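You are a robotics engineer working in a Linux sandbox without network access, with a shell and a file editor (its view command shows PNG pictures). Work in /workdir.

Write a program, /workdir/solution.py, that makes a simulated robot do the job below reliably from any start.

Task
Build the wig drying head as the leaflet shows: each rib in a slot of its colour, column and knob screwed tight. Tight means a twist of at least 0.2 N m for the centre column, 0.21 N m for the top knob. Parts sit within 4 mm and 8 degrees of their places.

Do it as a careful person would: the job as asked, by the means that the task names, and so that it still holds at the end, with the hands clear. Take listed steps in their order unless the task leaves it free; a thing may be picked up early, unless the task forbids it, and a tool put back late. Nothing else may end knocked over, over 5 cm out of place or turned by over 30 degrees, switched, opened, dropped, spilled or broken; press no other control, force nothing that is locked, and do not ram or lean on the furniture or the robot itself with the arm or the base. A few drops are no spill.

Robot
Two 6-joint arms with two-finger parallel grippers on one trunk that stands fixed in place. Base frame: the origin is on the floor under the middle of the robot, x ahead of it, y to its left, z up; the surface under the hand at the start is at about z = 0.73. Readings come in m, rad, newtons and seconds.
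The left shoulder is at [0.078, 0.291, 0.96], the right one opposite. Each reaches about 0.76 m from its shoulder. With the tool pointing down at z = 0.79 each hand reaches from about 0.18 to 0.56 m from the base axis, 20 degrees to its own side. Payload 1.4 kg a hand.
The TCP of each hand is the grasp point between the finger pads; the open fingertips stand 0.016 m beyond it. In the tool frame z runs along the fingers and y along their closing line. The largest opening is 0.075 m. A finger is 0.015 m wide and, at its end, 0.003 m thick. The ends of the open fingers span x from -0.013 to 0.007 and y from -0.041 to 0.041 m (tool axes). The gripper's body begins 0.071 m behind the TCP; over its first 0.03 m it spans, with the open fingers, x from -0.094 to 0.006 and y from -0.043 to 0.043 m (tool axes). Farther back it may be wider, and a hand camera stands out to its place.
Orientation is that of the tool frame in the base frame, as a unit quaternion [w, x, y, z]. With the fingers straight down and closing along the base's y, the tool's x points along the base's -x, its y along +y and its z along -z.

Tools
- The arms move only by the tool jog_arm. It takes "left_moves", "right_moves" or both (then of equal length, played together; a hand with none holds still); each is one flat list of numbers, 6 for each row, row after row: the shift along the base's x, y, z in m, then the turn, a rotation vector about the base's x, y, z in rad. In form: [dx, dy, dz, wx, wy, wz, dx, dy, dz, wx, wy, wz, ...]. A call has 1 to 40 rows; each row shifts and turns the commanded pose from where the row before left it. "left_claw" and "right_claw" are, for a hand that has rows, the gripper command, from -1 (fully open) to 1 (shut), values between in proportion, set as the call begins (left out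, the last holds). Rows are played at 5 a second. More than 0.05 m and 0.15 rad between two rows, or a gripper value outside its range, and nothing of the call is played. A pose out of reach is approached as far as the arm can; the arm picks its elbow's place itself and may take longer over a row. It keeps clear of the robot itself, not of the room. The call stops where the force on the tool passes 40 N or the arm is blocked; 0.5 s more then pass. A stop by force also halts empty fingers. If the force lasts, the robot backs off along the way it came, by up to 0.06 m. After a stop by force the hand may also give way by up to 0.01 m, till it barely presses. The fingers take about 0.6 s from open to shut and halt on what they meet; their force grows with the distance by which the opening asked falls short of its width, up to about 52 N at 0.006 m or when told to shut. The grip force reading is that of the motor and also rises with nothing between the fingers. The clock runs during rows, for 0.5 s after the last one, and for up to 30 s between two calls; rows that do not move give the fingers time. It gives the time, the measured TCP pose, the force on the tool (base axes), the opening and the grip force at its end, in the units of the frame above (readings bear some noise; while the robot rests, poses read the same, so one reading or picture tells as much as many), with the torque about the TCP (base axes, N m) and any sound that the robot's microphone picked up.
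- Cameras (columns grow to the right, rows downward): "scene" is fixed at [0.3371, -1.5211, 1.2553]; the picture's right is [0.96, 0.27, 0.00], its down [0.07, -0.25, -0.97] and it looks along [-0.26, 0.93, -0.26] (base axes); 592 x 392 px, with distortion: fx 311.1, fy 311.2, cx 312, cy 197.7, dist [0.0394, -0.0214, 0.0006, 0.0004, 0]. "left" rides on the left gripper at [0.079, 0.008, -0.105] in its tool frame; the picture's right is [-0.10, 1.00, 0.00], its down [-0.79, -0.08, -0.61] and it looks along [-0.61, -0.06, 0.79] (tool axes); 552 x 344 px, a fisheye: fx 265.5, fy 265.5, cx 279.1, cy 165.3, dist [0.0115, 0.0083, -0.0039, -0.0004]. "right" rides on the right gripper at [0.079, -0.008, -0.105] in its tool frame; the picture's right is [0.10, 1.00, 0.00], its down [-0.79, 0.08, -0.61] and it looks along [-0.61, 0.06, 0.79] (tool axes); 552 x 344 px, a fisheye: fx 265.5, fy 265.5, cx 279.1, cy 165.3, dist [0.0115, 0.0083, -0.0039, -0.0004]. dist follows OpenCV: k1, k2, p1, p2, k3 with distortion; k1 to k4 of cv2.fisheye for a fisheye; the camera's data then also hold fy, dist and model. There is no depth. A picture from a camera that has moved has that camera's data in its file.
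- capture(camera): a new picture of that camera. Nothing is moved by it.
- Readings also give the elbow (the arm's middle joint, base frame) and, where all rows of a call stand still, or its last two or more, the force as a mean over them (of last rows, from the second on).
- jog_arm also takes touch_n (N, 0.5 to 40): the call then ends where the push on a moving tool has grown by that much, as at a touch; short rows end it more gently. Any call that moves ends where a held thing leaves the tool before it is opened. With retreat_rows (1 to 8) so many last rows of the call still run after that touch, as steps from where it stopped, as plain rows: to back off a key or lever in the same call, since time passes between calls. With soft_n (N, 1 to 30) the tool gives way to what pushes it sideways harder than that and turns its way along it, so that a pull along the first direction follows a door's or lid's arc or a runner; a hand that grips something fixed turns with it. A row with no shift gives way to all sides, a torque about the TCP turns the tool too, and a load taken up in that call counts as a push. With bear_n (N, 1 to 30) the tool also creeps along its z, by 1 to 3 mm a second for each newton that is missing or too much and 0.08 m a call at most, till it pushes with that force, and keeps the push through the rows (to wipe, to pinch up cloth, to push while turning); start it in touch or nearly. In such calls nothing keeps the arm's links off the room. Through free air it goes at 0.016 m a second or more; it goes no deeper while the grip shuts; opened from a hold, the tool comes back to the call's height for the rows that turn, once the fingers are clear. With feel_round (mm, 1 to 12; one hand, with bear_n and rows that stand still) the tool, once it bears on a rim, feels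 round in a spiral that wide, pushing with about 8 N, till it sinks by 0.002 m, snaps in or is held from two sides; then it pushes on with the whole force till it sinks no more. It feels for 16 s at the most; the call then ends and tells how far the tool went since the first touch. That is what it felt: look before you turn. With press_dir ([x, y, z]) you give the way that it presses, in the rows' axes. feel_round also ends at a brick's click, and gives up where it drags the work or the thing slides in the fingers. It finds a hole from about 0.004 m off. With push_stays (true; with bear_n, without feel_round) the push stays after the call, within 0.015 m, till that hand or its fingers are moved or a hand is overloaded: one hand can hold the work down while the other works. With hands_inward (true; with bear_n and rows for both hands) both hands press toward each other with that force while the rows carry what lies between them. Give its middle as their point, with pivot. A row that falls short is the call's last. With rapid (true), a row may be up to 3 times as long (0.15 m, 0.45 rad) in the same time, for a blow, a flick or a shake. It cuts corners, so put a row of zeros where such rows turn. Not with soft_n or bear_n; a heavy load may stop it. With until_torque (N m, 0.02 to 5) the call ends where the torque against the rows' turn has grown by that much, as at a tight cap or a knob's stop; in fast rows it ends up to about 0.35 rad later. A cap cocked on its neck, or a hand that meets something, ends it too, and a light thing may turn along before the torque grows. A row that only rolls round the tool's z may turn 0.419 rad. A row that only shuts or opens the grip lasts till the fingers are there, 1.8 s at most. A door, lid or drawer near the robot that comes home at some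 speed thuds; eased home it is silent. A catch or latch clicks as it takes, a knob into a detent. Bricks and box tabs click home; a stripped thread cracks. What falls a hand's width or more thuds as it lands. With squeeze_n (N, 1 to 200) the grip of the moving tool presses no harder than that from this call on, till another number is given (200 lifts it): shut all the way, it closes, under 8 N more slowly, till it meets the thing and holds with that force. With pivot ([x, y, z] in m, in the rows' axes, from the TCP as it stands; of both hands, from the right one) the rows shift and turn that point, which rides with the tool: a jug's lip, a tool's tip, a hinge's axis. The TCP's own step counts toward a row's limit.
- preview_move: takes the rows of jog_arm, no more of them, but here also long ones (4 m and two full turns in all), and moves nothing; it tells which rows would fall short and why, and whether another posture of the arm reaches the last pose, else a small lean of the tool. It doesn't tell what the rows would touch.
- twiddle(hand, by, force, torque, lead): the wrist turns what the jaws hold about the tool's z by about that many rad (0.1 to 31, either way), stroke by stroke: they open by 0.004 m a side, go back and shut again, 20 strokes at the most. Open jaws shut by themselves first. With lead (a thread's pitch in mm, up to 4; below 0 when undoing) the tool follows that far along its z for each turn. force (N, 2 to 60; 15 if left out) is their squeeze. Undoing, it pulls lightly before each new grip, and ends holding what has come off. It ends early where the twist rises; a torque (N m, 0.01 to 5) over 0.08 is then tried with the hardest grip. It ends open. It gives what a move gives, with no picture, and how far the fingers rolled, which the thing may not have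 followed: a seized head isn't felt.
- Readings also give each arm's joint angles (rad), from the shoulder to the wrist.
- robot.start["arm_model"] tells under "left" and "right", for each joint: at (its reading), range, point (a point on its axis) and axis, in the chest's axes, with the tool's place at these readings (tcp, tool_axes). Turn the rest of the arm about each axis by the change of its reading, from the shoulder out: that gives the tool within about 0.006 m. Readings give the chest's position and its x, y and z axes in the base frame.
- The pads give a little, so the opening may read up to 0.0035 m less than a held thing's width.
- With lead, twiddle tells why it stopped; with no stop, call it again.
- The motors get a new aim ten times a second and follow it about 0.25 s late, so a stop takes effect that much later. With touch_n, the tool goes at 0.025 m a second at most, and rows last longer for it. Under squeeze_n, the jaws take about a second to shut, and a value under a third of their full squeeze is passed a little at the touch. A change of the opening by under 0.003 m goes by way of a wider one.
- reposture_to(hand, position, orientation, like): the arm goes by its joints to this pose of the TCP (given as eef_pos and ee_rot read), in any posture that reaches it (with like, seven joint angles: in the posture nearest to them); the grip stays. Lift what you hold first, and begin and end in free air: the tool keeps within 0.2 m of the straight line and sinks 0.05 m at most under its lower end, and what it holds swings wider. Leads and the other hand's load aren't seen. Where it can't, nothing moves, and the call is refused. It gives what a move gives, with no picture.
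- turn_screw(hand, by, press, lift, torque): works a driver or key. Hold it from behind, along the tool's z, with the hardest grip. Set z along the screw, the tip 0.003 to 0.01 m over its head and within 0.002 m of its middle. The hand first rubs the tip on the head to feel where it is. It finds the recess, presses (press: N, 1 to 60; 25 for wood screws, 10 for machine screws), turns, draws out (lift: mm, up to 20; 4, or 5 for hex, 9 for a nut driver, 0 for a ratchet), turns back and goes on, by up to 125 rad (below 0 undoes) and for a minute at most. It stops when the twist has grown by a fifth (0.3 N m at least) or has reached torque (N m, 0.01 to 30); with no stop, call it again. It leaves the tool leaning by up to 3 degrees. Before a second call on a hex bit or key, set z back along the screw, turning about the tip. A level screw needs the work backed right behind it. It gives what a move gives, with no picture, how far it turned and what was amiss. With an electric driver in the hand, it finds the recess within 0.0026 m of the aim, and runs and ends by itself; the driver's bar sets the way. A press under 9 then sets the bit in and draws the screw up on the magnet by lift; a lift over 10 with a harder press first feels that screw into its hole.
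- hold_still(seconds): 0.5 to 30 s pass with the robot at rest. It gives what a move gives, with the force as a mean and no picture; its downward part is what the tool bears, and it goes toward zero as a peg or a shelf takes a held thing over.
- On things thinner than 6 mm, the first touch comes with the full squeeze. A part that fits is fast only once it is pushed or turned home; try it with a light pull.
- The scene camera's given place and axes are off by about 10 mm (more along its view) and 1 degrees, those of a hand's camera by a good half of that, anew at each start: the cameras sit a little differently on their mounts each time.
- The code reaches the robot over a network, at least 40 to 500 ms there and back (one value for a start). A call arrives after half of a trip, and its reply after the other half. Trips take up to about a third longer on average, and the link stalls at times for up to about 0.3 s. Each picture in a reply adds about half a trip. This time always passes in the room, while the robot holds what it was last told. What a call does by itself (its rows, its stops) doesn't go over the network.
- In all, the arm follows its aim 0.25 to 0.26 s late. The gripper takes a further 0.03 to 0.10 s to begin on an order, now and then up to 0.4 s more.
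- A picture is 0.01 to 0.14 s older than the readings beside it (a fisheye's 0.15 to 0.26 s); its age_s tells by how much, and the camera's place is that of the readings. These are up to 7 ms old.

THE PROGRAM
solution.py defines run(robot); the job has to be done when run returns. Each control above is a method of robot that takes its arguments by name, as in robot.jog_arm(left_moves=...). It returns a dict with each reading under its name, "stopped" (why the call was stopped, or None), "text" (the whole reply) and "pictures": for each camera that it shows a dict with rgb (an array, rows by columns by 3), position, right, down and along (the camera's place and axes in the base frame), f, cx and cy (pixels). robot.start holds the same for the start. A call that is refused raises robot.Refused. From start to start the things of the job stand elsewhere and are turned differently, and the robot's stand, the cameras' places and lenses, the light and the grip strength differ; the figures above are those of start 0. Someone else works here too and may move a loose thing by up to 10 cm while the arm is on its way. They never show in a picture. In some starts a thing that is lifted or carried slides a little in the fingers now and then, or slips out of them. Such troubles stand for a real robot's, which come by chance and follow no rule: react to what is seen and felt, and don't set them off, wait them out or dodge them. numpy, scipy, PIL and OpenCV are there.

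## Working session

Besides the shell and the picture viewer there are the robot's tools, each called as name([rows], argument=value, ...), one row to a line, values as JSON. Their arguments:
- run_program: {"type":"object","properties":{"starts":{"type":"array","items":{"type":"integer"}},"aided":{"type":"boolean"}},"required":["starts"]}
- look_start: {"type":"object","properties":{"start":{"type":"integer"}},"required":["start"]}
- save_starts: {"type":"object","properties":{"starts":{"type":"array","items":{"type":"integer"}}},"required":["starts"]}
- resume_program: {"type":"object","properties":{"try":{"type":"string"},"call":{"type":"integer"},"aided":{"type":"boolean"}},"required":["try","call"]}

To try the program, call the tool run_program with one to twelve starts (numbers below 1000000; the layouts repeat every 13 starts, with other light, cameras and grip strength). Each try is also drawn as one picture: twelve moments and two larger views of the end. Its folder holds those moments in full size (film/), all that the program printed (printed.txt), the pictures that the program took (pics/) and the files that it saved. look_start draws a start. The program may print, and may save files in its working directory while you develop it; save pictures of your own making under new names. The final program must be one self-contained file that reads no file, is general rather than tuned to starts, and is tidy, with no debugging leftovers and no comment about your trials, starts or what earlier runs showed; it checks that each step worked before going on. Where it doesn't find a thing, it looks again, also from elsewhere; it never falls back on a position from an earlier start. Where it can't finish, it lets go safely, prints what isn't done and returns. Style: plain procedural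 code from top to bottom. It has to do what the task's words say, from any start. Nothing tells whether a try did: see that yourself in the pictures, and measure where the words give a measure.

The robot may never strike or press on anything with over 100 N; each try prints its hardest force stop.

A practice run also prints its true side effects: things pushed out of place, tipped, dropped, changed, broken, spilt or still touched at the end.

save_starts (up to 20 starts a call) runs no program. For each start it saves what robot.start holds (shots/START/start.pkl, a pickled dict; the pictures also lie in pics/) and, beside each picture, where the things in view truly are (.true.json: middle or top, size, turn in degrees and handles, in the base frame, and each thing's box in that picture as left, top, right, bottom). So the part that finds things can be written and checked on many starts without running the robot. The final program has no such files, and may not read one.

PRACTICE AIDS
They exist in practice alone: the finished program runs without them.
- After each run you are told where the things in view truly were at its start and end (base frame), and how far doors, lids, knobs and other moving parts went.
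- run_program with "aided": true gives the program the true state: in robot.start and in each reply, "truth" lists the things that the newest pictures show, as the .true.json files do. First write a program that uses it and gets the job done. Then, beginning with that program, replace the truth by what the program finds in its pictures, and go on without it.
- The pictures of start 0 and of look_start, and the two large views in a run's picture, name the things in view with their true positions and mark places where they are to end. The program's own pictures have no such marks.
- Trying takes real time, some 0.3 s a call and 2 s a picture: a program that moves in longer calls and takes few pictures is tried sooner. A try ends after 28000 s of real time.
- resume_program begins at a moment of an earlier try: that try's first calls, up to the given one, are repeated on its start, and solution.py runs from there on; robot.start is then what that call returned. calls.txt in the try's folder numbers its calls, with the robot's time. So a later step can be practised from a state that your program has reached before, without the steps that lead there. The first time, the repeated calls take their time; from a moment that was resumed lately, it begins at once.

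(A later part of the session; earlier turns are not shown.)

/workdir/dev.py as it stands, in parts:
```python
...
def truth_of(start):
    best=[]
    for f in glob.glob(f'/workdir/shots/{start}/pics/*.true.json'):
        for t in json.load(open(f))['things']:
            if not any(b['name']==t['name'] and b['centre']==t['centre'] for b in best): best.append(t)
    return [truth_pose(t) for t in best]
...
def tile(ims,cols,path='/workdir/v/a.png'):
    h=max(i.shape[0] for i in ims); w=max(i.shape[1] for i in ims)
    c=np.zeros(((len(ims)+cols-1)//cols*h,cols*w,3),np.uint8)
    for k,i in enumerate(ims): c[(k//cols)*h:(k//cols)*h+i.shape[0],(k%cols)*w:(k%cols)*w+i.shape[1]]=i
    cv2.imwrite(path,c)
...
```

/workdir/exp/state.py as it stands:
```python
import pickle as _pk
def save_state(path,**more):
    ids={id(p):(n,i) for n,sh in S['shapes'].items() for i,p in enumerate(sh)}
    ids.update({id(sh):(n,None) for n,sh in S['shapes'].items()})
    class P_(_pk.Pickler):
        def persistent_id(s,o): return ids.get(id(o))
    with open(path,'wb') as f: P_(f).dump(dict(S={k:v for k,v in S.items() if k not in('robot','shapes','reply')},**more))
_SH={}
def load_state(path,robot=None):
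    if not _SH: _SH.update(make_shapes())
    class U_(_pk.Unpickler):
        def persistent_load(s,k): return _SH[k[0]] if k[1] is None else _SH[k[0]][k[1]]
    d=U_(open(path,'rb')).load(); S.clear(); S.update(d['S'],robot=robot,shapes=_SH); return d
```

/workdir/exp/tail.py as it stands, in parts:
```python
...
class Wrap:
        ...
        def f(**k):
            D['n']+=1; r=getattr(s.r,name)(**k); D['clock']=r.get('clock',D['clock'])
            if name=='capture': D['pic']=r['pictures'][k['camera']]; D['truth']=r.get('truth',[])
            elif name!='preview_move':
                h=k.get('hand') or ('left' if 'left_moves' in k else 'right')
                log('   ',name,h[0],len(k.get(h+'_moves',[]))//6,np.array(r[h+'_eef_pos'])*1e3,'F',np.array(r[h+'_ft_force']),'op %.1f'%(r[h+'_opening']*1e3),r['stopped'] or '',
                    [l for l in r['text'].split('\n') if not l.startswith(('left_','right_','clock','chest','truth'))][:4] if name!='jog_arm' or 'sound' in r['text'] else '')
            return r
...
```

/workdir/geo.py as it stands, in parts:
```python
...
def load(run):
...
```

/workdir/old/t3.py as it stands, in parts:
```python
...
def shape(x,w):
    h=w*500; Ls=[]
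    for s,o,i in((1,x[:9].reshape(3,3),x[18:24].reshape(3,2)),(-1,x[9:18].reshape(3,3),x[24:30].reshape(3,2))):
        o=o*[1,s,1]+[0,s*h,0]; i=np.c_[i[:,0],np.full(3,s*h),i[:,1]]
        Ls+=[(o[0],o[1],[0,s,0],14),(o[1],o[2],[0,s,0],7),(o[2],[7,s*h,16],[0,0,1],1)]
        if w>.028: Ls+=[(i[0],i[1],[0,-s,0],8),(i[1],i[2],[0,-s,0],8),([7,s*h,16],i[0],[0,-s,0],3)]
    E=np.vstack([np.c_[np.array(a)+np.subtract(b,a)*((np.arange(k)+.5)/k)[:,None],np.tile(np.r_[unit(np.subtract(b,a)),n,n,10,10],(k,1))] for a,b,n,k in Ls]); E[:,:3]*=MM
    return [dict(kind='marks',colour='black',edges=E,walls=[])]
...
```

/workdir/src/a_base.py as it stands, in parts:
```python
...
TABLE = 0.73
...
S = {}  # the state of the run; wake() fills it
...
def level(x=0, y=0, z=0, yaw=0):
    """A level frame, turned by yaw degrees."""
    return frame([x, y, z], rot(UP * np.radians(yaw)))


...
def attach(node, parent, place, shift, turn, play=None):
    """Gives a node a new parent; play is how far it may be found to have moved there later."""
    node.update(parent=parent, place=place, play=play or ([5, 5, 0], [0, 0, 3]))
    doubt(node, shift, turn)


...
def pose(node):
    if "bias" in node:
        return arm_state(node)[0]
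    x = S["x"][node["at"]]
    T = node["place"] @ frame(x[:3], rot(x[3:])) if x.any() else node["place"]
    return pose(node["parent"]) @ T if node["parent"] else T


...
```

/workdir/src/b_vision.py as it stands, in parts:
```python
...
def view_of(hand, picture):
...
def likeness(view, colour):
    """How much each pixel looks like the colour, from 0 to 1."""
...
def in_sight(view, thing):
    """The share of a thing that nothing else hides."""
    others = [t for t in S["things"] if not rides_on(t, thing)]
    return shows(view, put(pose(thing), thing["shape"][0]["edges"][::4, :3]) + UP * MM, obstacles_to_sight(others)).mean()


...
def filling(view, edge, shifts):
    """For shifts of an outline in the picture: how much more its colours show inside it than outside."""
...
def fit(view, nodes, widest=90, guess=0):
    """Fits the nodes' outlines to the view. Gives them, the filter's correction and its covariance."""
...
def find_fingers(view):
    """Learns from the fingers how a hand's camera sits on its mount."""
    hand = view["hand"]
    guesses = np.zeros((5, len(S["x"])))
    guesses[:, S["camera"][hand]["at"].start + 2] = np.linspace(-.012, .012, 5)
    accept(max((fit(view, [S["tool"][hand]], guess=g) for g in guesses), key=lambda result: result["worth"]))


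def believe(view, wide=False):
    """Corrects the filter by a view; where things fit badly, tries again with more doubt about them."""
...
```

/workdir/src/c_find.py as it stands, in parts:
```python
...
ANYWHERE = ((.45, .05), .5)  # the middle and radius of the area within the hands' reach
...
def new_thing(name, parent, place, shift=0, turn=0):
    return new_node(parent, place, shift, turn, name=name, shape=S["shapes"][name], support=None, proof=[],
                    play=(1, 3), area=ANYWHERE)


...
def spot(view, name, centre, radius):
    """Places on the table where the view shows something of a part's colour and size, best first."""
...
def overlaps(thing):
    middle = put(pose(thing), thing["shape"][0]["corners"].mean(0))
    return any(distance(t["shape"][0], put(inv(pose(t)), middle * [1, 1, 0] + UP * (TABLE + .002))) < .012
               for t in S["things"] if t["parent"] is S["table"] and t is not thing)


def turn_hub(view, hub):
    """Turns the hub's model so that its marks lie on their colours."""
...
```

```bash
cd /workdir; cut -c1-260 runs/013_start0/log.txt
```

```text
   2    2     jog_arm l 3 [ 259.1  189.2 1019.7] F [ 2.  -1.4  1.6] op 75.2  
   3    2 look l fingers 0.91 | missing ['hub', 'holder', 'column', 'crown', 'knob']
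   5    8     jog_arm l 7 [ 269.6  439.8 1017.3] F [2.  1.3 1.4] op 75.2  
   6    8 look l fingers 0.92; foot 0.88 e[-5 -1 -0]; dish 1.00 e[-6  0 -0]; holder 0.42 e[-6 -0 -0]; yellow 0.61; purple 0.89; pink 0.89; purple 0.93 | missing ['hub', 'holder', 'column', 'crown']
   8   13     jog_arm r 4 [ 371.7 -150.3 1018.6] F [-3.7 -1.4 -3.1] op 75.0  
   9   13 look r fingers 0.80; foot 0.93 e[-4 -1 -0]; dish 0.82 e[-5  1 -0]; holder 0.87 e[-4  0 -0]; yellow 0.64; purple 0.87; pink 0.36; purple 0.82 | missing []
  11   18     jog_arm r 5 [ 461.6 -300.6  998.9] F [-4.8  0.5 -2.2] op 75.0  
  12   18 look r fingers 0.91; foot 0.96 e[-3  0 -0]; hub 0.86 e[-3  0 -0]; holder 0.50 e[ 365 -404   -0]; column 0.70 e[-2  1  0]; crown 0.80 e[-3  1  0] | missing []
  12   18 > look_at left
  14   22     jog_arm l 7 [377.5 378.5 971.6] F [3.7 0.7 1.7] op 75.2  
  15   22 look l fingers 0.95; foot 0.91 e[-3  1 -0]; dish 0.64 e[-4  2 -0]; holder 0.43 e[-5  1 -0]; yellow 0.74; purple 0.64; pink 0.84; hub 0.80 e[-2  0 -0]; holder 0.34 e[ 365 -404   -0]; column 0.90 e[-2  1  0]; crown 0.79 e[-3  1  0] | missing []
  15   22 > look_at left
  17   27     jog_arm l 6 [329.1 298.3 963.8] F [3.  1.6 1.7] op 75.2  
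  18   27 look l fingers 0.99; foot 0.91 e[-1 -1 -0]; sleeve 0.34 e[312  44  -0]; purple 0.50; hub 0.93 e[-2 -1 -0]; crown 0.75 e[-2 -1  0] | missing []
  18   27 > look_at left
  20   31     jog_arm l 7 [440.4 306.8 959.2] F [-3.6 -0.4 -1.4] op 75.2  
  21   31 look l fingers 0.96; sleeve 0.34 e[308  48  -0]; purple 0.77 | missing []
  21   31 > look_at left
  23   35     jog_arm l 8 [ 212.   388.6 1026.3] F [1.9 0.8 2.8] op 75.2  
  24   35 look l fingers 0.99; purple 0.57; knob 0.95 e[ 1  1 -0] | missing []
  24   35 > look_at right
  26   38     jog_arm r 5 [ 549.3 -160.5  958.6] F [-5.6 -0.6 -1.1] op 75.0  
  27   38 look r fingers 0.94; foot 0.94 e[-2 -4 -0]; holder 0.78 e[-387  420   -0]; yellow 0.62; purple 0.92; pink 0.76; holder 0.55 e[-19  12  -0]; crown 1.00 e[-4 -4  0] | missing []
  27   38 > look_at right
  29   43     jog_arm r 7 [ 514.2 -102.3  937.6] F [3.9 2.8 1.1] op 75.0  
  30   43 look r fingers 0.94; holder 0.49 e[-20  12  -0]; column 0.72 e[-4 -3 -0]; crown 0.89 e[-4 -4  0] | missing []
  30   43 > look_at left
  32   47     jog_arm l 9 [501.  292.6 920.6] F [-5.1  0.2 -1.3] op 75.2  
  33   47 look l fingers 0.89; holder 0.48 e[-2 -3 -0]; yellow 0.57; purple 0.84; pink 0.72; purple 0.91; knob 0.60 e[ 2  1 -0] | missing []
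  33   47 > look_at left
  35   51     jog_arm l 7 [490.2 195.8 982.4] F [-1.4  1.2 -0.6] op 75.2  
  36   51 look l fingers 0.95; holder 0.76; yellow 0.73; purple 0.86; pink 0.73; purple 0.76; knob 0.79 e[ 2  0 -0]; holder 0.49 | missing []
  36   51 > look_at left
  38   57     jog_arm l 15 [499.2 344.5 934.8] F [-7.4 -0.6 -2.8] op 75.2  
  39   57 look l fingers 0.77; foot 0.86 e[-2 -4 -0]; dish 0.69 e[-2 -1 -0]; holder 0.79 e[ 0 -2 -0]; sleeve 0.33 e[306  41  -0]; yellow 0.82; purple 0.89; holder 0.38 e[ 364 -410   -0] | missing []
  39   57 > look_at right
  41   60     jog_arm r 4 [510.9  -6.1 942.3] F [-5.4 -4.9 -2.8] op 75.0  
  42   60 look r fingers 1.00; hub 1.00 e[-3 -4 -0]; holder 0.38 e[ 364 -410   -0]; column 0.78 e[-4 -4 -0]; crown 0.89 e[-5 -5  0] | missing []
  42   60 > look_at right
  44   64     jog_arm r 6 [ 517.5 -146.4  937.4] F [5.1 2.8 1.1] op 75.0  
  45   64 look r fingers 0.99; foot 0.92 e[-1 -4 -0]; holder 0.59 e[ 364 -409   -0]; crown 0.92 e[-4 -4  0] | missing []
  45   64 > look_at right
  47   67     jog_arm r 4 [ 530.4 -209.9  932.9] F [4.3 1.5 0.7] op 75.0  
  48   67 look r fingers 0.96; foot 0.93 e[-1 -3 -0]; holder 0.90 e[ 0 -2 -0]; yellow 0.48; purple 0.94; hub 1.00 e[-2 -4 -0]; holder 0.56 e[ 364 -409   -0] | missing []
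  48   67 > look_at left
  50   70     jog_arm l 6 [432.5 449.5 932.1] F [ 1.3  0.9 -0.2] op 75.2  
  51   70 look l fingers 0.89; foot 0.78 e[-1 -3 -0]; dish 0.47 e[-2 -1 -0]; holder 0.76 e[-0 -2 -0]; sleeve 0.39 e[306  42   0]; yellow 0.80; purple 0.91; pink 0.79; purple 0.90; hub 0.99 e[-3 -3 -0]; holder 0.36 e[ 364 -409   -0]; crown 0.49 e[-3 -4  0] | mi
  51   70 > look_at left
  53   74     jog_arm l 6 [368.6 510.9 928.5] F [2.7 5.9 0.1] op 75.2  
  54   74 look l fingers 0.98; foot 0.83 e[-1 -3 -0]; dish 1.00 e[-2 -1 -0]; holder 0.63 e[-0 -2 -0]; yellow 0.72; purple 0.69; pink 0.72; purple 0.91; hub 0.66 e[-1 -1 -0]; holder 0.80 e[-13  12  -0]; column 0.82 e[-3 -3  0]; crown 0.37 e[-3 -4  0] | missing 
  54   74 > look_at left
  56   78     jog_arm l 5 [305.8 394.  936.4] F [1.7 3.1 0.7] op 75.2  
  57   78 look l fingers 0.99; foot 0.85 e[-1 -3 -0]; dish 1.00 e[-2 -1 -0]; holder 0.72 e[-0 -2 -0]; yellow 0.75; purple 0.61; pink 0.69; purple 0.82; hub 0.92 e[-3 -2 -0]; holder 0.65 e[-7  2 -0]; column 0.88 e[-3 -3  0]; crown 0.75 e[-3 -4  0] | missing []
  57   78 > look_at right
  59   82     jog_arm r 3 [ 524.  -147.3  934.8] F [ 4.   1.2 -0.4] op 75.0  
  60   82 look r fingers 0.98; foot 0.94 e[-1 -3 -0]; holder 0.95 e[-0 -3 -0]; purple 0.69; holder 0.57 e[-8  2 -0] | missing []
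  60   82 > look_at right
  62   86     jog_arm r 4 [553.1 -92.6 969.6] F [-7.1 -3.9 -3. ] op 75.0  
  63   86 look r fingers 0.98; foot 0.95 e[-1 -3 -0]; holder 0.56 e[-8  2 -0] | missing []
  63   86 > look_at right
  65   90     jog_arm r 6 [544.7 -58.5 975.5] F [-6.8 -6.2 -3.5] op 75.0  
  66   90 look r fingers 0.97; holder 0.70 e[-4 -5 -0]; column 0.59 e[-3 -3  0]; crown 0.85 e[-4 -4  0] | missing []
  66   90 > look_at left
  68   93     jog_arm l 6 [453.7 320.6 946.9] F [-5.3  0.1 -3. ] op 75.2  
  69   93 look l fingers 0.89; foot 0.89 e[-1 -4 -0]; hub 0.90 e[-2 -4 -0]; holder 0.95 e[ 381 -428   -0]; column 0.85 e[-3 -4  0]; crown 0.87 e[-3 -5  0]; purple 0.86 | missing []
  69   93 > look_at left
  71   97     jog_arm l 4 [439.2 422.6 987.3] F [-5.  -2.2 -2.3] op 75.2  
  72   97 look l fingers 0.84; foot 0.92 e[-1 -4 -0]; dish 0.71 e[-1 -2 -0]; holder 0.77 e[ 1 -3 -0]; yellow 0.80; purple 0.88; pink 0.80; hub 0.79 e[-2 -4 -0]; column 0.79 e[-4 -4  0] | missing []
  72   97 > look_at left
  74  101     jog_arm l 6 [410.2 391.3 966.8] F [3.7 0.9 0.8] op 75.2  
  75  101 look l fingers 0.99; foot 0.89 e[-1 -4 -0]; purple 0.67; hub 0.83 e[-2 -4 -0]; holder 0.86 e[-3 -6 -0]; column 0.81 e[-4 -4  0]; crown 0.83 e[-4 -5  0]; purple 0.85; yellow 0.53; purple 0.47; pink 0.78 | missing []
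  75  101 > look_at left
  77  105     jog_arm l 6 [456.1 332.2 992.8] F [-6.7  0.  -3.4] op 75.2  
  78  105 look l fingers 0.95; foot 0.96 e[-0 -4 -0]; holder 0.84 e[-3 -6 -0]; purple 0.93; yellow 0.68; purple 0.79; pink 0.89 | missing []
  78  105 > look_at left
  80  108     jog_arm l 6 [490.6 257.4 925.7] F [-0.1  0.4  1.7] op 75.2  
  81  108 look l fingers 0.98; purple 0.91 | missing []
  81  108 > look_at left
  83  112     jog_arm l 5 [349.6 238.7 948.7] F [ 3.7 -1.3  1.7] op 75.2  
  84  112 look l fingers 0.99; foot 0.94 e[-0 -4 -0]; holder 0.80 e[ 0 -3 -0]; sleeve 0.43 e[310  42   0]; yellow 0.76; purple 0.66; pink 0.67; purple 0.82; holder 0.85 e[ 381 -428   -0]; purple 0.88; yellow 0.85; purple 0.73; pink 0.45 | missing []
  84  112 > look_at left
  86  115     jog_arm l 5 [392.1 160.9 940.6] F [-2.9  5.7 -0.9] op 75.2  
  87  115 look l fingers 0.99; foot 0.94 e[-0 -4 -0]; sleeve 0.37 e[310  42   0]; yellow 0.67; purple 0.64; pink 0.35; purple 0.80; holder 0.93 e[ 381 -428   -0]; purple 0.97 | missing []
  87  115 > look_at left
  89  118     jog_arm l 6 [417.1 256.7 994.1] F [-1.6  0.1 -2.8] op 75.2  
  90  118 look l fingers 0.98; foot 0.94 e[-0 -4 -0]; sleeve 0.34 e[310  42   0]; holder 0.76 e[ 381 -428   -0]; purple 0.97; yellow 0.47; purple 0.66; pink 0.78 | missing []
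  90  118 > look_at left
  92  122     jog_arm l 6 [316.3 333.9 932.3] F [ 3.7 -0.7  1.4] op 75.2  
  93  122 look l fingers 0.99; foot 0.86 e[-0 -4 -0]; holder 0.40 e[ 0 -3 -0]; yellow 0.76; purple 0.68; pink 0.69; purple 0.73; hub 0.82 e[-2 -4 -0]; holder 0.91 e[-3 -7 -0]; column 0.95 e[-3 -4  0]; crown 0.81 e[-3 -5  0]; purple 0.92; yellow 0.54; purple 0.
  93  122 > look_at left
  95  127     jog_arm l 9 [474.3 384.6 937.4] F [-5.2 -2.  -1.3] op 75.2  
  96  127 look l fingers 0.88; foot 0.83 e[-0 -4 -0]; dish 0.57 e[-1 -2 -0]; holder 0.84 e[ 1 -3 -0]; sleeve 0.35 e[308  40   0]; yellow 0.78; purple 0.91; pink 0.96; purple 0.54; holder 0.92 e[ 381 -429   -0]; crown 0.70 e[-3 -5  0]; purple 0.84; yellow 0.59;
  96  127 > look_at left
  98  130     jog_arm l 4 [ 421.9  385.4 1035.4] F [ 0.1  0.5 -1.3] op 75.2  
  99  130 look l fingers 0.89; foot 0.93 e[-0 -4 -0]; dish 0.80 e[-1 -2 -0]; holder 0.58 e[-383  419   -0]; yellow 0.86; purple 0.95; pink 0.88; hub 1.00 e[-2 -4 -0]; holder 0.87 e[-3 -7 -0]; purple 0.89; yellow 0.48; purple 0.84; pink 0.88 | missing []
  99  130 > look_at left
 101  135     jog_arm l 6 [314.6 428.7 937.8] F [2.5 2.9 1.3] op 75.2  
 102  135 look l fingers 0.90; foot 0.86 e[-0 -5 -0]; dish 0.72 e[-1 -2 -0]; holder 0.72 e[ 1 -4 -0]; yellow 0.60; purple 0.72; pink 0.59; purple 0.76; hub 0.69 e[-2 -5 -0]; holder 0.92 e[-3 -7 -0]; column 0.87 e[-3 -5 -0]; crown 0.76 e[-3 -6  0]; purple 0.94;
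 102  135 > look_at left
 104  139     jog_arm l 4 [416.1 488.7 928.4] F [-4.5 -4.6 -1.2] op 75.2  
 105  139 look l fingers 0.96; foot 0.73 e[-0 -5 -0]; dish 0.32 e[-2 -2 -0]; holder 0.72 e[ 1 -4 -0]; sleeve 0.42 e[307  42  -0]; yellow 0.53; purple 0.84; pink 0.65; purple 0.87; hub 0.74 e[-2 -5 -0]; holder 0.89 e[-3 -7 -0]; column 0.86 e[-3 -5 -0]; crown 0.
 105  139 > look_at left
 107  144     jog_arm l 10 [499.  341.2 940.1] F [-5.1  0.7 -0.8] op 75.2  
 108  144 look l fingers 0.80; foot 0.73 e[ 0 -5 -0]; dish 0.95 e[-2 -2 -0]; holder 0.62 e[ 1 -4 -0]; yellow 0.72; pink 0.91; purple 0.88; knob 1.00 e[ 3 -1 -0] | missing []
 108  144 > inspect_post
 108  144 > look_at left
 110  149     jog_arm l 7 [466.8 100.3 894. ] F [-4.5  2.4 -0.5] op 75.2  
 111  149 look l fingers 0.82; foot 1.00 e[-0 -4 -0]; dish 0.79 e[-2 -2 -0]; hub 0.83 e[-2 -5 -0]; holder 0.88 e[ 381 -429   -0]; column 0.80 e[-3 -5  0]; purple 0.84; yellow 0.49; purple 0.52; pink 0.72 | missing []
 111  149 > look_at right
 113  157     jog_arm r 20 [369.3 104.1 871.3] F [-0.4 -3.6  0.8] op 75.0  
 114  157 look r fingers 0.93; foot 0.98 e[ 0 -5 -0]; sleeve 0.43 e[308  41   0]; purple 0.76; hub 0.75 e[-2 -5 -0]; holder 0.87 e[ 382 -429   -0]; column 0.86 e[-3 -5  0]; crown 0.70 e[-3 -6  0]; purple 0.81; yellow 0.68 | missing []
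 114  157 done 0 post clock 157 cpu 66
 114  157 > look_at left
 116  162     jog_arm l 10 [373.5 388.9 993.3] F [4.  2.8 1.8] op 75.2  
 117  162 look l fingers 0.96; foot 0.89 e[ 0 -5 -0]; purple 0.86; hub 0.78 e[-2 -5 -0]; holder 0.85 e[ 381 -429   -0]; crown 0.73 e[-3 -6  0]; purple 0.91; yellow 0.55; purple 0.61; pink 0.81 | missing []
 117  162 > look_at left
 119  166     jog_arm l 4 [ 441.   295.8 1030.9] F [-4.5 -0.5 -2.9] op 75.2  
 120  166 look l fingers 0.88; foot 0.95 e[-0 -4 -0]; hub 0.45 e[-2 -5 -0]; holder 0.79 e[ 381 -429   -0]; column 0.91 e[-4 -5  0]; crown 0.87 e[-3 -6  0]; purple 0.95; yellow 0.70; purple 0.88; pink 0.83 | missing []
 120  166 > look_at left
 122  170     jog_arm l 6 [433.  264.8 945.7] F [ 3.9 -0.9  0. ] op 75.2  
 123  170 look l fingers 0.98; foot 0.90 e[-0 -4 -0]; holder 0.75 e[ 381 -430   -0]; purple 0.94; yellow 0.40 | missing []
 123  170 > look_at left
 125  174     jog_arm l 12 [472.1 418.6 926.8] F [-5.  -3.3 -1.7] op 75.2  
 126  174 look l fingers 0.83; foot 0.80 e[-0 -4 -0]; dish 0.59 e[-2 -2 -0]; holder 0.78 e[ 1 -3 -0]; sleeve 0.34 e[307  41   0]; yellow 0.76; purple 0.93; pink 0.81; purple 0.92; hub 1.00 e[-2 -5 -0]; holder 0.93 e[ 381 -429   -0]; purple 0.86; yellow 0.52; p
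 126  174 > look_at left
 128  178     jog_arm l 7 [506.1 330.9 939.5] F [-4.7 -0.8 -1.5] op 75.2  
 129  178 look l fingers 0.69; foot 0.87 e[-0 -4 -0]; dish 0.82 e[-2 -2 -0]; holder 0.81 e[ 1 -3 -0]; sleeve 0.33 e[309  43   0]; yellow 0.73; purple 0.68; pink 0.88; purple 0.86; knob 0.98 e[ 3 -1 -0]; hub 0.41 e[-2 -5 -0] | missing []
 129  178 > look_at left
 131  182     jog_arm l 9 [418.1 522.3 942.5] F [2.1 4.2 0. ] op 75.2  
 132  182 look l fingers 0.95; foot 0.80 e[-0 -4 -0]; dish 0.38 e[-2 -2 -0]; holder 0.81 e[ 1 -3 -0]; sleeve 0.46 e[309  43  -0]; yellow 0.53; purple 0.86; pink 0.70; purple 0.89; hub 0.88 e[-2 -6 -0]; holder 0.86 e[ 381 -429   -0]; column 0.67 e[-3 -5  0]; cr
 132  182 > look_at left
 134  187     jog_arm l 5 [ 468.7  390.6 1035.7] F [-0.1  0.2 -2.1] op 75.2  
 135  187 look l fingers 0.93; foot 0.95 e[-0 -4 -0]; dish 0.96 e[-2 -2 -0]; holder 0.71 e[ 1 -3 -0]; yellow 0.85; purple 0.96; pink 0.96; hub 1.00 e[-2 -6 -0]; holder 0.92 e[ 381 -429   -0]; crown 0.78 e[-3 -6  0]; purple 0.90; yellow 0.64; purple 0.91; pink 
 135  187 > look_at left
 137  191     jog_arm l 8 [354.  287.3 956.9] F [ 3.5 -0.1  2.7] op 75.2  
 138  191 look l fingers 0.93; foot 0.89 e[-0 -4 -0]; holder 0.69 e[ 1 -3 -0]; yellow 0.64; purple 0.70; hub 0.53 e[-2 -5 -0]; holder 0.88 e[ 381 -429   -0]; purple 0.90; yellow 0.62 | missing []
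 138  191 > look_at left
 140  196     jog_arm l 11 [470.1 303.7 980.5] F [-9.9 -0.5 -3.9] op 75.2  
 141  196 look l fingers 0.91; holder 0.63 e[ 1 -3 -0]; sleeve 0.30 e[309  43  -0]; pink 0.86; purple 0.90; knob 0.96 e[ 3 -2 -0] | missing []
 141  196 > look_at left
 143  200     jog_arm l 9 [491.2 167.2 931.1] F [ 4.9 -3.   0.9] op 75.2  
 144  200 look l fingers 0.98; yellow 0.62; purple 0.66; pink 0.69; purple 0.64 | missing []
 144  200 > look_at left
 146  203     jog_arm l 4 [537.  229.6 937.3] F [-2.3  1.  -0.5] op 75.2  
 147  203 look l fingers 0.97; holder 0.68; yellow 0.75; purple 0.87; pink 0.68; purple 0.86 | missing []
 147  203 > look_at left
 149  207     jog_arm l 8 [505.6 360.1 958.4] F [-5.  -1.7 -2.1] op 75.2  
 150  207 look l fingers 0.93; dish 0.98 e[-2 -1 -0]; holder 0.83 e[ 1 -3 -0]; yellow 0.74; purple 0.99; pink 0.84; purple 0.90; knob 0.85 e[ 2 -2 -0] | missing []
 150  207 > install dish
 150  207 > pick left dish
 150  207 > rest right
 152  214     jog_arm r 12 [ 302.9 -316.4 1035.3] F [3.3 1.  2. ] op 75.0  
 152  214 > close_in left dish
 154  219     jog_arm l 19 [264.9 148.9 797. ] F [ 1.1 -1.3  0.6] op 49.1  
 155  219 look l fingers 0.72; dish 0.96 e[-2 -1  0]; holder 0.92 e[ 0 -3  0]; yellow 0.88; purple 0.85; pink 0.73 | missing []
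 156  221     jog_arm l 2 [254.7 153.2 775. ] F [-0.3 -0.3  1.2] op 49.1  
 157  221 look l fingers 0.53; dish 0.97 e[-2 -1  0]; holder 0.92 e[ 0 -3  0]; yellow 0.68; purple 0.96; pink 0.74 | missing []
 158  223     jog_arm l 2 [250.2 159.4 755.1] F [0.7 0.1 1.4] op 49.1  
 159  224     jog_arm l 1 [251.6 155.2 757.5] F [ 0.   0.6 -1.5] op 49.1  
 160  224     jog_arm l 1 [252.6 156.8 757.3] F [ 1.3 -1.1 -0.6] op 49.1  
 161  225     jog_arm l 1 [252.  156.5 758. ] F [-2.4  1.7  1.7] op 49.1  
 162  226     jog_arm l 1 [252.1 156.4 758. ] F [-1.   1.3  1.3] op 32.6  
 163  227     jog_arm l 1 [252.2 156.4 758.1] F [0.3 0.2 0.3] op 32.6  
 164  229     jog_arm l 3 [254.6 154.6 781.9] F [ 0.1 -0.4 -1.9] op 32.6  
 164  229 > mount left dish
 166  234     jog_arm l 17 [476.5  70.5 878.2] F [-1.8  1.   0. ] op 32.6  
 166  234 > watch right dish foot
 168  237     jog_arm r 10 [334.1  48.4 925.7] F [0.4 1.3 1.5] op 75.0  
 169  237 look r fingers 0.94; foot 0.91 e[-1 -4  0]; dish 0.81 e[-2 -3  1]; holder 0.91 e[ 0 -3  0]; sleeve 0.45 e[311  46   0]; yellow 0.79; purple 0.90; pink 0.65; purple 0.92; holder 0.87 e[ 381 -429    0]; crown 0.86 e[-3 -6  1]; purple 0.93; yellow 0.79;
 170  237 look l fingers 0.74; foot 0.59 e[-1 -4  0]; dish 0.99 e[-2 -3  1]; holder 0.67; yellow 0.69; purple 0.77; pink 0.82; purple 0.82; knob 0.97 e[ 2 -1  0]; holder 0.76; purple 0.84; yellow 0.65; purple 0.40; pink 0.73 | missing []
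 170  237 > thread_in left dish foot
 170  237 > line_up left dish
 171  242     jog_arm l 6 [472.6  74.6 856.8] F [-0.4 -0.1  0.7] op 32.6  
 172  244     jog_arm l 6 [473.7  72.9 859.8] F [ 0.4 -0.2  0.7] op 32.6  
 173  244 look r fingers 0.84; foot 0.90 e[-1 -4  0]; dish 0.91 e[-2 -4  1]; holder 0.92; sleeve 0.53 e[314  49   0]; yellow 0.78; purple 0.87; pink 0.62; purple 0.89; holder 0.86; crown 0.86 e[-3 -6  1]; purple 0.94; yellow 0.83; purple 0.78; pink 0.74 | miss
 174  244 look l fingers 0.74; foot 0.41 e[-1 -4  0]; dish 0.99 e[-2 -4  1]; holder 0.81; yellow 0.70; purple 0.69; pink 0.80; purple 0.68; knob 1.00 e[ 1 -1  0]; holder 0.80; purple 0.75; yellow 0.65; purple 0.38; pink 0.46 | missing []
 175  248     jog_arm l 6 [470.7  71.9 858.7] F [-2.2  1.2  0. ] op 32.6  
 176  249     jog_arm l 6 [472.5  71.9 860.7] F [ 0.  -0.3  1.3] op 32.6  
 177  249 look r fingers 0.85; foot 0.91 e[-1 -4  0]; dish 0.94 e[-1 -4  1]; holder 0.92; sleeve 0.51 e[315  50   0]; yellow 0.80; purple 0.88; pink 0.64; purple 0.93; holder 0.87; crown 0.83 e[-3 -6  1]; purple 0.96; yellow 0.82; purple 0.83; pink 0.78 | miss
 178  249 look l fingers 0.74; foot 0.63 e[-1 -4  0]; dish 0.97 e[-1 -4  1]; holder 0.82; yellow 0.70; purple 0.64; pink 0.87; purple 0.66; knob 1.00 e[ 1 -1  0]; holder 0.76; purple 0.79; yellow 0.66; purple 0.36; pink 0.46 | missing []
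 179  253     jog_arm l 3 [473.1  71.3 851.7] F [-3.6  0.6  0.8] op 32.6  
 180  256     jog_arm l 11 [477.3  69.4 841.1] F [ 8.7 -2.6 -1.9] op 32.6  
 180  256 standing [-0.2  0.6 72.6] lean 0.7
 181  258     jog_arm l 9 [477.9  69.5 772.5] F [2.3 0.7 5.2] op 32.6  
 182  259     jog_arm l 1 [478.3  70.9 773.5] F [-5.7  1.2  0.4] op 32.6  
 182  259 > let_go left
 183  260     jog_arm l 1 [481.4  69.7 776.2] F [ 0.2 -0.4 -0.5] op 44.5  
 184  262     jog_arm l 3 [488.3  80.5 811. ] F [ 1.3  0.  -1.1] op 44.5  
 185  262 look r fingers 0.98; foot 0.56 e[-1 -4  0]; dish 0.86 e[-2 -4  0]; holder 0.90; sleeve 0.50 e[316  51   0]; yellow 0.81; purple 0.88; pink 0.64; purple 0.93; holder 0.87; crown 0.82 e[-3 -6  1]; purple 0.97; yellow 0.80; purple 0.88; pink 0.81 | miss
 185  262 standing [-0.9 -0.3  3.1] lean 0.2
 185  262 Traceback (most recent call last):
  File "solution.py", line 1725, in run
    D['step']=k; do(STEPS[k]); say('done',k,STEPS[k],'clock %.0f cpu %.0f'%(D['clock'],time.process_time()-D['t0']))
                 ~~^^^^^^^^^^
  File "solution.py", line 1650, in do
    install(next_rib() if step == "rib" else the(step))
    ~~~~~~~^^^^^^^^^^^^^^^^^^^^^^^^^^^^^^^^^^^^^^^^^^^^
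  File "solution.py", line 1705, in g
    return f(*a,**k)
  File "solution.py", line 1591, in install
    mount(plan[-1][0], thing, seats)
    ~~~~~^^^^^^^^^^^^^^^^^^^^^^^^^^^
  File "solution.py", line 1705, in g
    return f(*a,**k)
  File "solution.py", line 1574, in mount
    raise Trouble(f"the {name} does not sit in its place")
<run_path>.Trouble: the dish does not sit in its place
```

```bash
cd /workdir; cat > ov.py <<'E'
import sys,cv2,numpy as np,glob
run=glob.glob('/workdir/runs/%03d_*'%int(sys.argv[1].split('_')[0])+(sys.argv[1].split('_')[1] if '_' in sys.argv[1] else ''))[0]
ims=[cv2.imread('%s/o_%03d.jpg'%(run,int(k))) for k in sys.argv[2:]]
sc=1 if len(ims)<=2 else .85 if len(ims)<=4 else .6
ims=[cv2.resize(i,None,fx=sc,fy=sc,interpolation=cv2.INTER_AREA) for i in ims]
cols=1 if len(ims)<=2 else 2 if len(ims)<=4 else 3
h,w=ims[0].shape[:2]; c=np.zeros(((len(ims)+cols-1)//cols*h,cols*w,3),np.uint8)
for k,i in enumerate(ims): c[k//cols*h:k//cols*h+h,k%cols*w:k%cols*w+w]=i
cv2.imwrite('/workdir/v/a.png',c)
E
python3 ov.py 13 3 6 9 12
```

```text
(no output)
```

View /workdir/v/a.png

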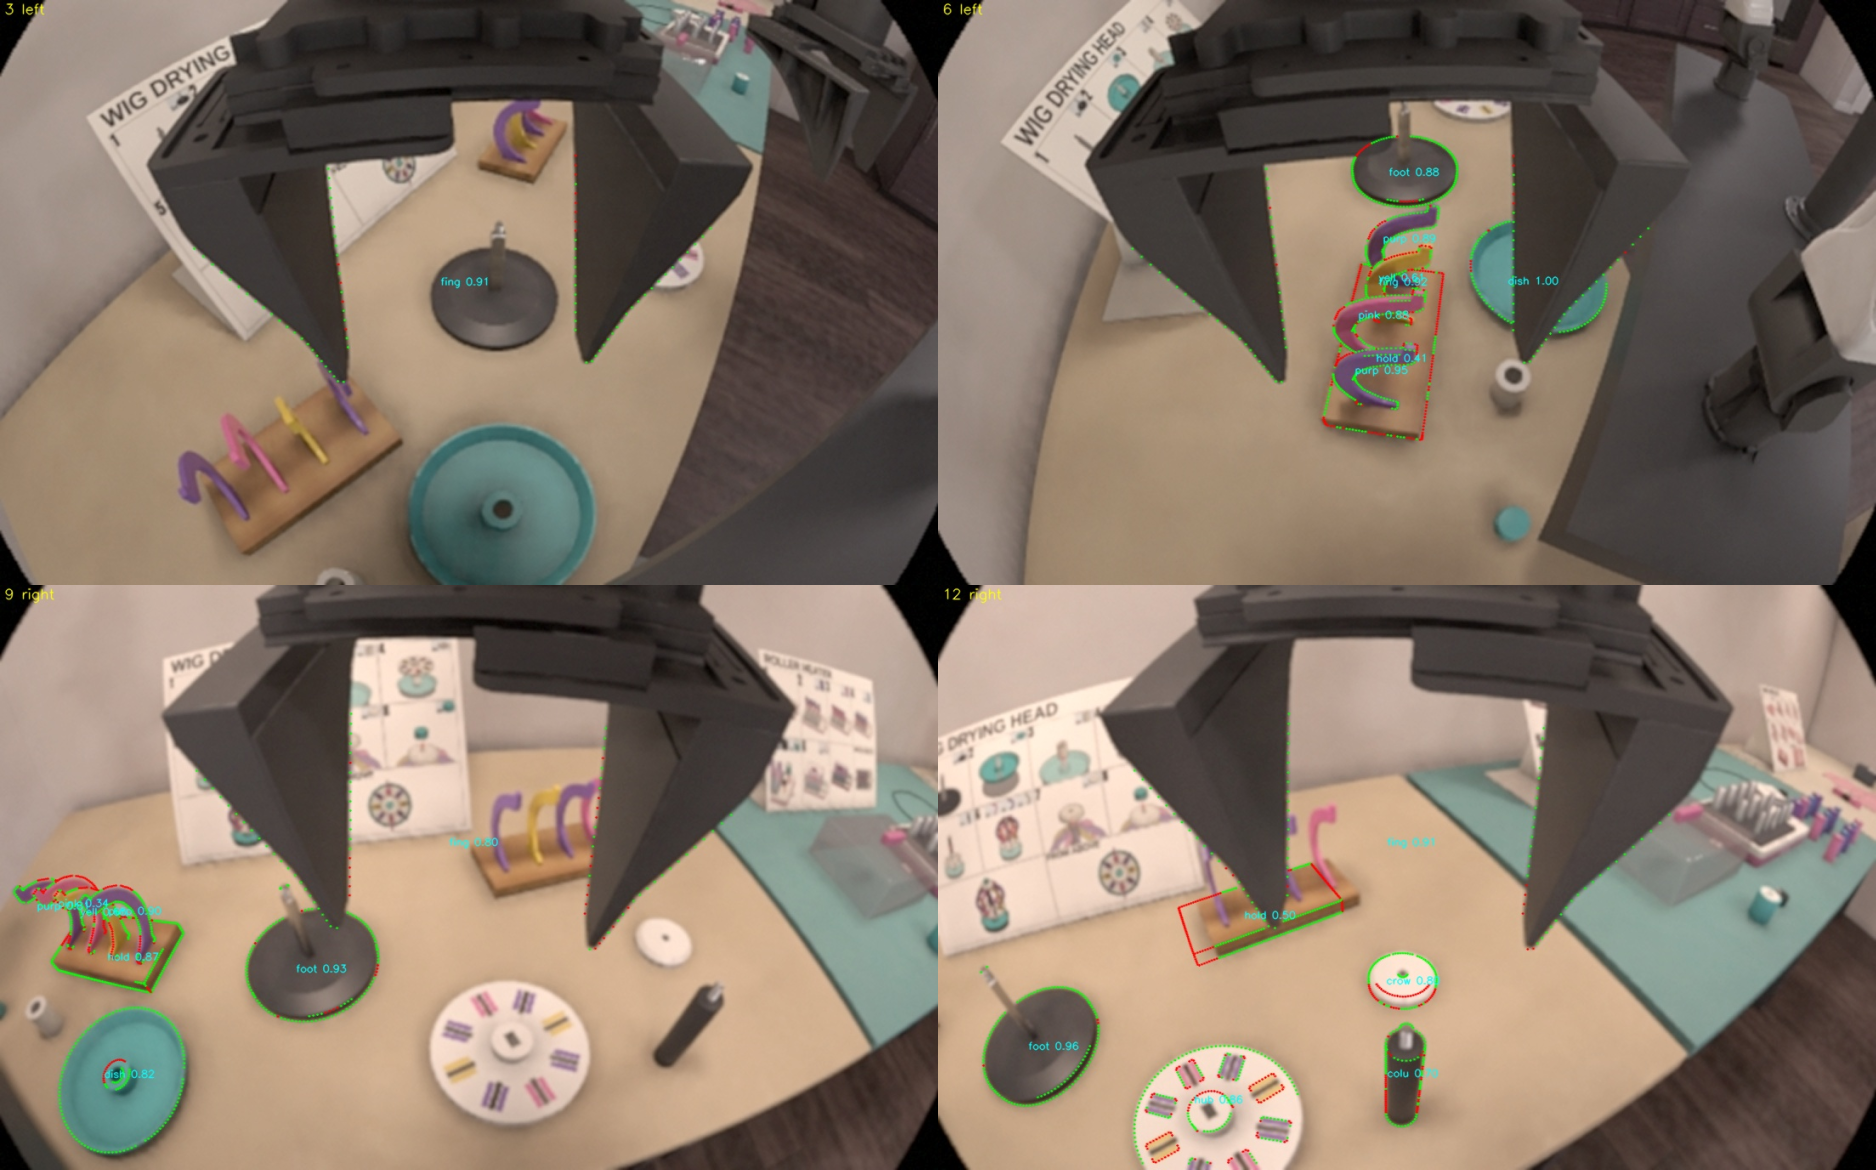

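```bash
cd /workdir; cat >> dev.py <<'E'
class Replay:
    def __init__(s,pic): s.pic=pic
    def capture(s,camera): return {'pictures':{camera:s.pic}}
def rundir(r): return glob.glob('/workdir/runs/%03d_*'%int(str(r).split('_')[0])+(str(r).split('_')[1] if '_' in str(r) else ''))[0]
def looks_of(r): return sorted(int(f[-7:-4]) if f[-8]=='_' else int(f[-8:-4]) for f in glob.glob(rundir(r)+'/pic_*.pkl'))
def load_look(r,n):
    pic,tr=pickle.load(open(rundir(r)+'/pic_%03d.pkl'%n,'rb')); d=load_state(rundir(r)+'/look_%03d.pkl'%n,Replay(pic)); return d['hand'],pic,tr
E
cat > u5.py <<'E'
exec(open('dev.py').read())
TR=truth_of(0)+[('holder',level(.739,-.107,TABLE,43))]
rows=[]
for n in looks_of(13)[:34:2]:
    hand,pic,tr=load_look(13,n); v=view_of(hand,pic)
    if n<10: find_fingers(v)
    believe(v); P=S['P'].copy()
    things=S['things']=[t for t in S['things'] if t['name'] in('foot','dish')]
    for name in ('sleeve','crown','knob','column','holder','hub'):
        thing=new_thing(name,S['table'],np.eye(4)); S['things']=things+[thing]
        for k,T in enumerate(spot(v,name,*ANYWHERE)):
            attach(thing, S["table"], inv(pose(S["table"])) @ T, [60, 60, 0], [0, 0, 10])
            if name=='hub': turn_hub(v,thing)
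            sight=in_sight(v,thing)
            if overlaps(thing) or sight<.6: continue
            r=fit(v,[thing],widest=6)
            if not r['edges']: continue
            e=r['edges'][0]; S['x']=r['x']; v['eye']=pose(S['camera'][hand])
            fill=filling(v,e,np.zeros((1,2)))[0]; p=pose(thing)[:2,3]; S['x']=0*S['x']; v['eye']=pose(S['camera'][hand])
            d=min(norm(p-U[:2,3]) for m,U in TR if m==name)
            rows.append((name,d>.012,n,k,round(d*1e3),round(e['support'],2),round(fill,2),round(sight,2),round(norm(p-v['eye'][:2,3]),2),round(e['weight'].sum())))
for name in ('sleeve','crown','knob','column','holder','hub'):
    for bad in (0,1): print(name,'FALSE' if bad else 'true',' | '.join(' '.join(map(str,r[2:])) for r in rows if r[0]==name and r[1]==bad))
E
time python3 u5.py
```

```text
sleeve true 33 0 3 0.52 0.42 1.0 0.29 82 | 51 0 2 0.75 0.7 0.65 0.3 52
sleeve FALSE 3 1 301 0.54 0.29 1.0 0.37 34 | 3 2 446 0.2 0.1 1.0 0.43 32 | 9 0 709 0.43 0.42 1.0 0.36 49 | 15 0 435 0.14 0.21 1.0 0.38 40 | 21 0 311 0.35 0.3 1.0 0.23 80 | 27 0 711 0.28 0.27 0.77 0.2 54 | 27 1 282 0.07 0.13 0.69 0.44 23 | 27 2 516 0.46 0.12 1.0 0.43 38 | 33 1 146 0.24 0.21 0.73 0.44 29 | 39 0 436 0.22 0.23 1.0 0.2 81 | 45 0 701 0.35 0.29 0.69 0.26 60 | 45 1 520 0.43 0.14 1.0 0.43 41 | 45 2 602 0.51 0.28 1.0 0.43 40 | 51 1 455 0.14 0.18 1.0 0.31 71 | 57 1 400 0.16 0.27 1.0 0.44 40 | 63 0 599 0.46 0.3 1.0 0.36 42 | 63 1 512 0.49 -0.02 1.0 0.37 42 | 63 2 312 0.21 0.27 1.0 0.5 37 | 69 0 506 0.38 0.35 1.0 0.5 36 | 69 1 468 0.38 0.34 1.0 0.49 38 | 69 2 515 0.52 0.27 1.0 0.52 35 | 75 0 438 0.14 0.17 1.0 0.36 45 | 87 1 602 0.28 0.23 1.0 0.48 40 | 87 2 342 0.31 0.18 1.0 0.36 46 | 93 0 492 0.3 0.39 1.0 0.54 36 | 93 1 399 0.17 0.27 1.0 0.44 39 | 93 2 474 0.41 0.21 1.0 0.52 37 | 99 1 437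 0.25 0.23 1.0 0.3 63
crown true 9 0 5 0.87 0.8 1.0 0.38 47 | 45 0 6 0.93 0.76 0.72 0.28 48
crown FALSE 27 1 535 0.1 0.09 0.84 0.48 44 | 33 0 732 0.13 0.15 1.0 0.32 82 | 51 1 425 0.23 0.19 1.0 0.51 47 | 51 2 624 0.22 0.27 1.0 0.28 89 | 87 0 313 0.09 0.09 0.81 0.35 67 | 99 0 621 0.2 0.3 1.0 0.24 49
knob true 
knob FALSE 
column true 9 0 3 0.74 0.52 1.0 0.25 77
column FALSE 3 0 365 0.16 0.27 1.0 0.28 68 | 3 1 436 0.11 0.25 1.0 0.28 68 | 15 0 460 0.14 0.03 1.0 0.32 85 | 15 2 365 0.22 0.14 0.6 0.5 46 | 51 1 534 0.11 0.07 1.0 0.33 89 | 57 1 525 0.06 -0.02 0.73 0.29 82 | 75 2 466 0.24 0.06 1.0 0.29 95 | 93 0 469 0.19 0.15 0.6 0.26 78 | 93 2 465 0.11 0.04 1.0 0.29 99 | 99 2 463 0.16 0.17 1.0 0.32 62
holder true 3 0 3 0.46 0.56 0.98 0.2 190 | 27 0 4 0.81 0.76 1.0 0.32 177 | 45 0 3 0.78 0.69 1.0 0.35 166 | 51 0 9 0.08 0.09 0.69 0.25 127
holder FALSE 3 1 42 0.42 0.33 0.95 0.2 191 | 3 2 41 0.13 0.14 0.88 0.16 171 | 9 0 25 0.19 0.2 0.62 0.44 98 | 9 1 27 0.59 0.46 0.91 0.45 103 | 15 0 61 0.12 0.2 0.68 0.21 131 | 15 2 118 0.08 0.07 0.83 0.27 144 | 27 1 42 0.15 0.12 0.97 0.28 204 | 27 2 50 0.5 0.33 1.0 0.33 170 | 33 1 29 0.04 0.02 0.84 0.19 169 | 33 2 65 0.14 0.14 1.0 0.26 192 | 39 1 132 0.11 0.1 0.74 0.48 89 | 39 2 37 0.09 0.08 0.61 0.17 89 | 45 1 63 0.43 0.29 1.0 0.38 155 | 45 2 63 0.3 0.23 0.9 0.29 182 | 51 1 67 0.29 0.34 0.84 0.31 97 | 63 0 15 0.22 0.25 0.96 0.29 173 | 63 1 56 0.43 0.31 1.0 0.33 166 | 63 2 46 0.08 0.04 1.0 0.34 184 | 69 1 87 0.13 0.07 0.92 0.54 99 | 93 0 54 0.06 0.08 0.6 0.21 109 | 93 1 112 0.06 -0.01 0.65 0.25 119 | 99 1 65 0.07 0.02 0.72 0.2 126 | 99 2 91 0.04 0.06 0.93 0.21 154
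hub true 9 0 3 0.85 0.55 1.0 0.19 270 | 69 0 5 0.9 0.6 1.0 0.53 164 | 93 0 5 0.81 0.6 0.82 0.57 136
hub FALSE 9 1 194 0.18 0.26 0.69 0.37 135 | 9 2 236 0.05 0.05 1.0 0.38 200 | 15 0 523 0.14 0.07 1.0 0.34 234 | 21 0 541 0.23 0.05 1.0 0.28 263 | 39 2 514 0.13 0.07 0.97 0.16 288 | 45 0 217 0.18 0.15 0.69 0.27 181 | 63 0 376 0.24 0.11 1.0 0.39 209 | 69 2 501 0.13 -0.02 1.0 0.25 280 | 75 1 489 0.04 -0.01 1.0 0.31 251 | 87 0 530 0.06 0.1 1.0 0.43 196 | 93 1 527 0.14 0.08 1.0 0.42 196
real	0m42.209s
user	0m39.401s
sys	0m2.149s
```

```bash
cd /workdir; cat > u6.py <<'E'
exec(open('dev.py').read())
ims=[]
for n in map(int,sys.argv[2:]):
    hand,pic,tr=load_look(sys.argv[1],n); v=view_of(hand,pic)
    ims.append(cv2.resize(np.ascontiguousarray(pic['rgb'][::-1,::-1,::-1]),None,fx=1.15,fy=1.15))
    for cs in (('white','wood','table'),('teal','black','purple')):
        ims.append(cv2.resize((np.dstack([likeness(v,c) for c in cs])[::-1,::-1]*255).astype(np.uint8),None,fx=1.15,fy=1.15))
tile(ims,3)
E
python3 u6.py 13 6 9 33
```

```text
(no output)
```

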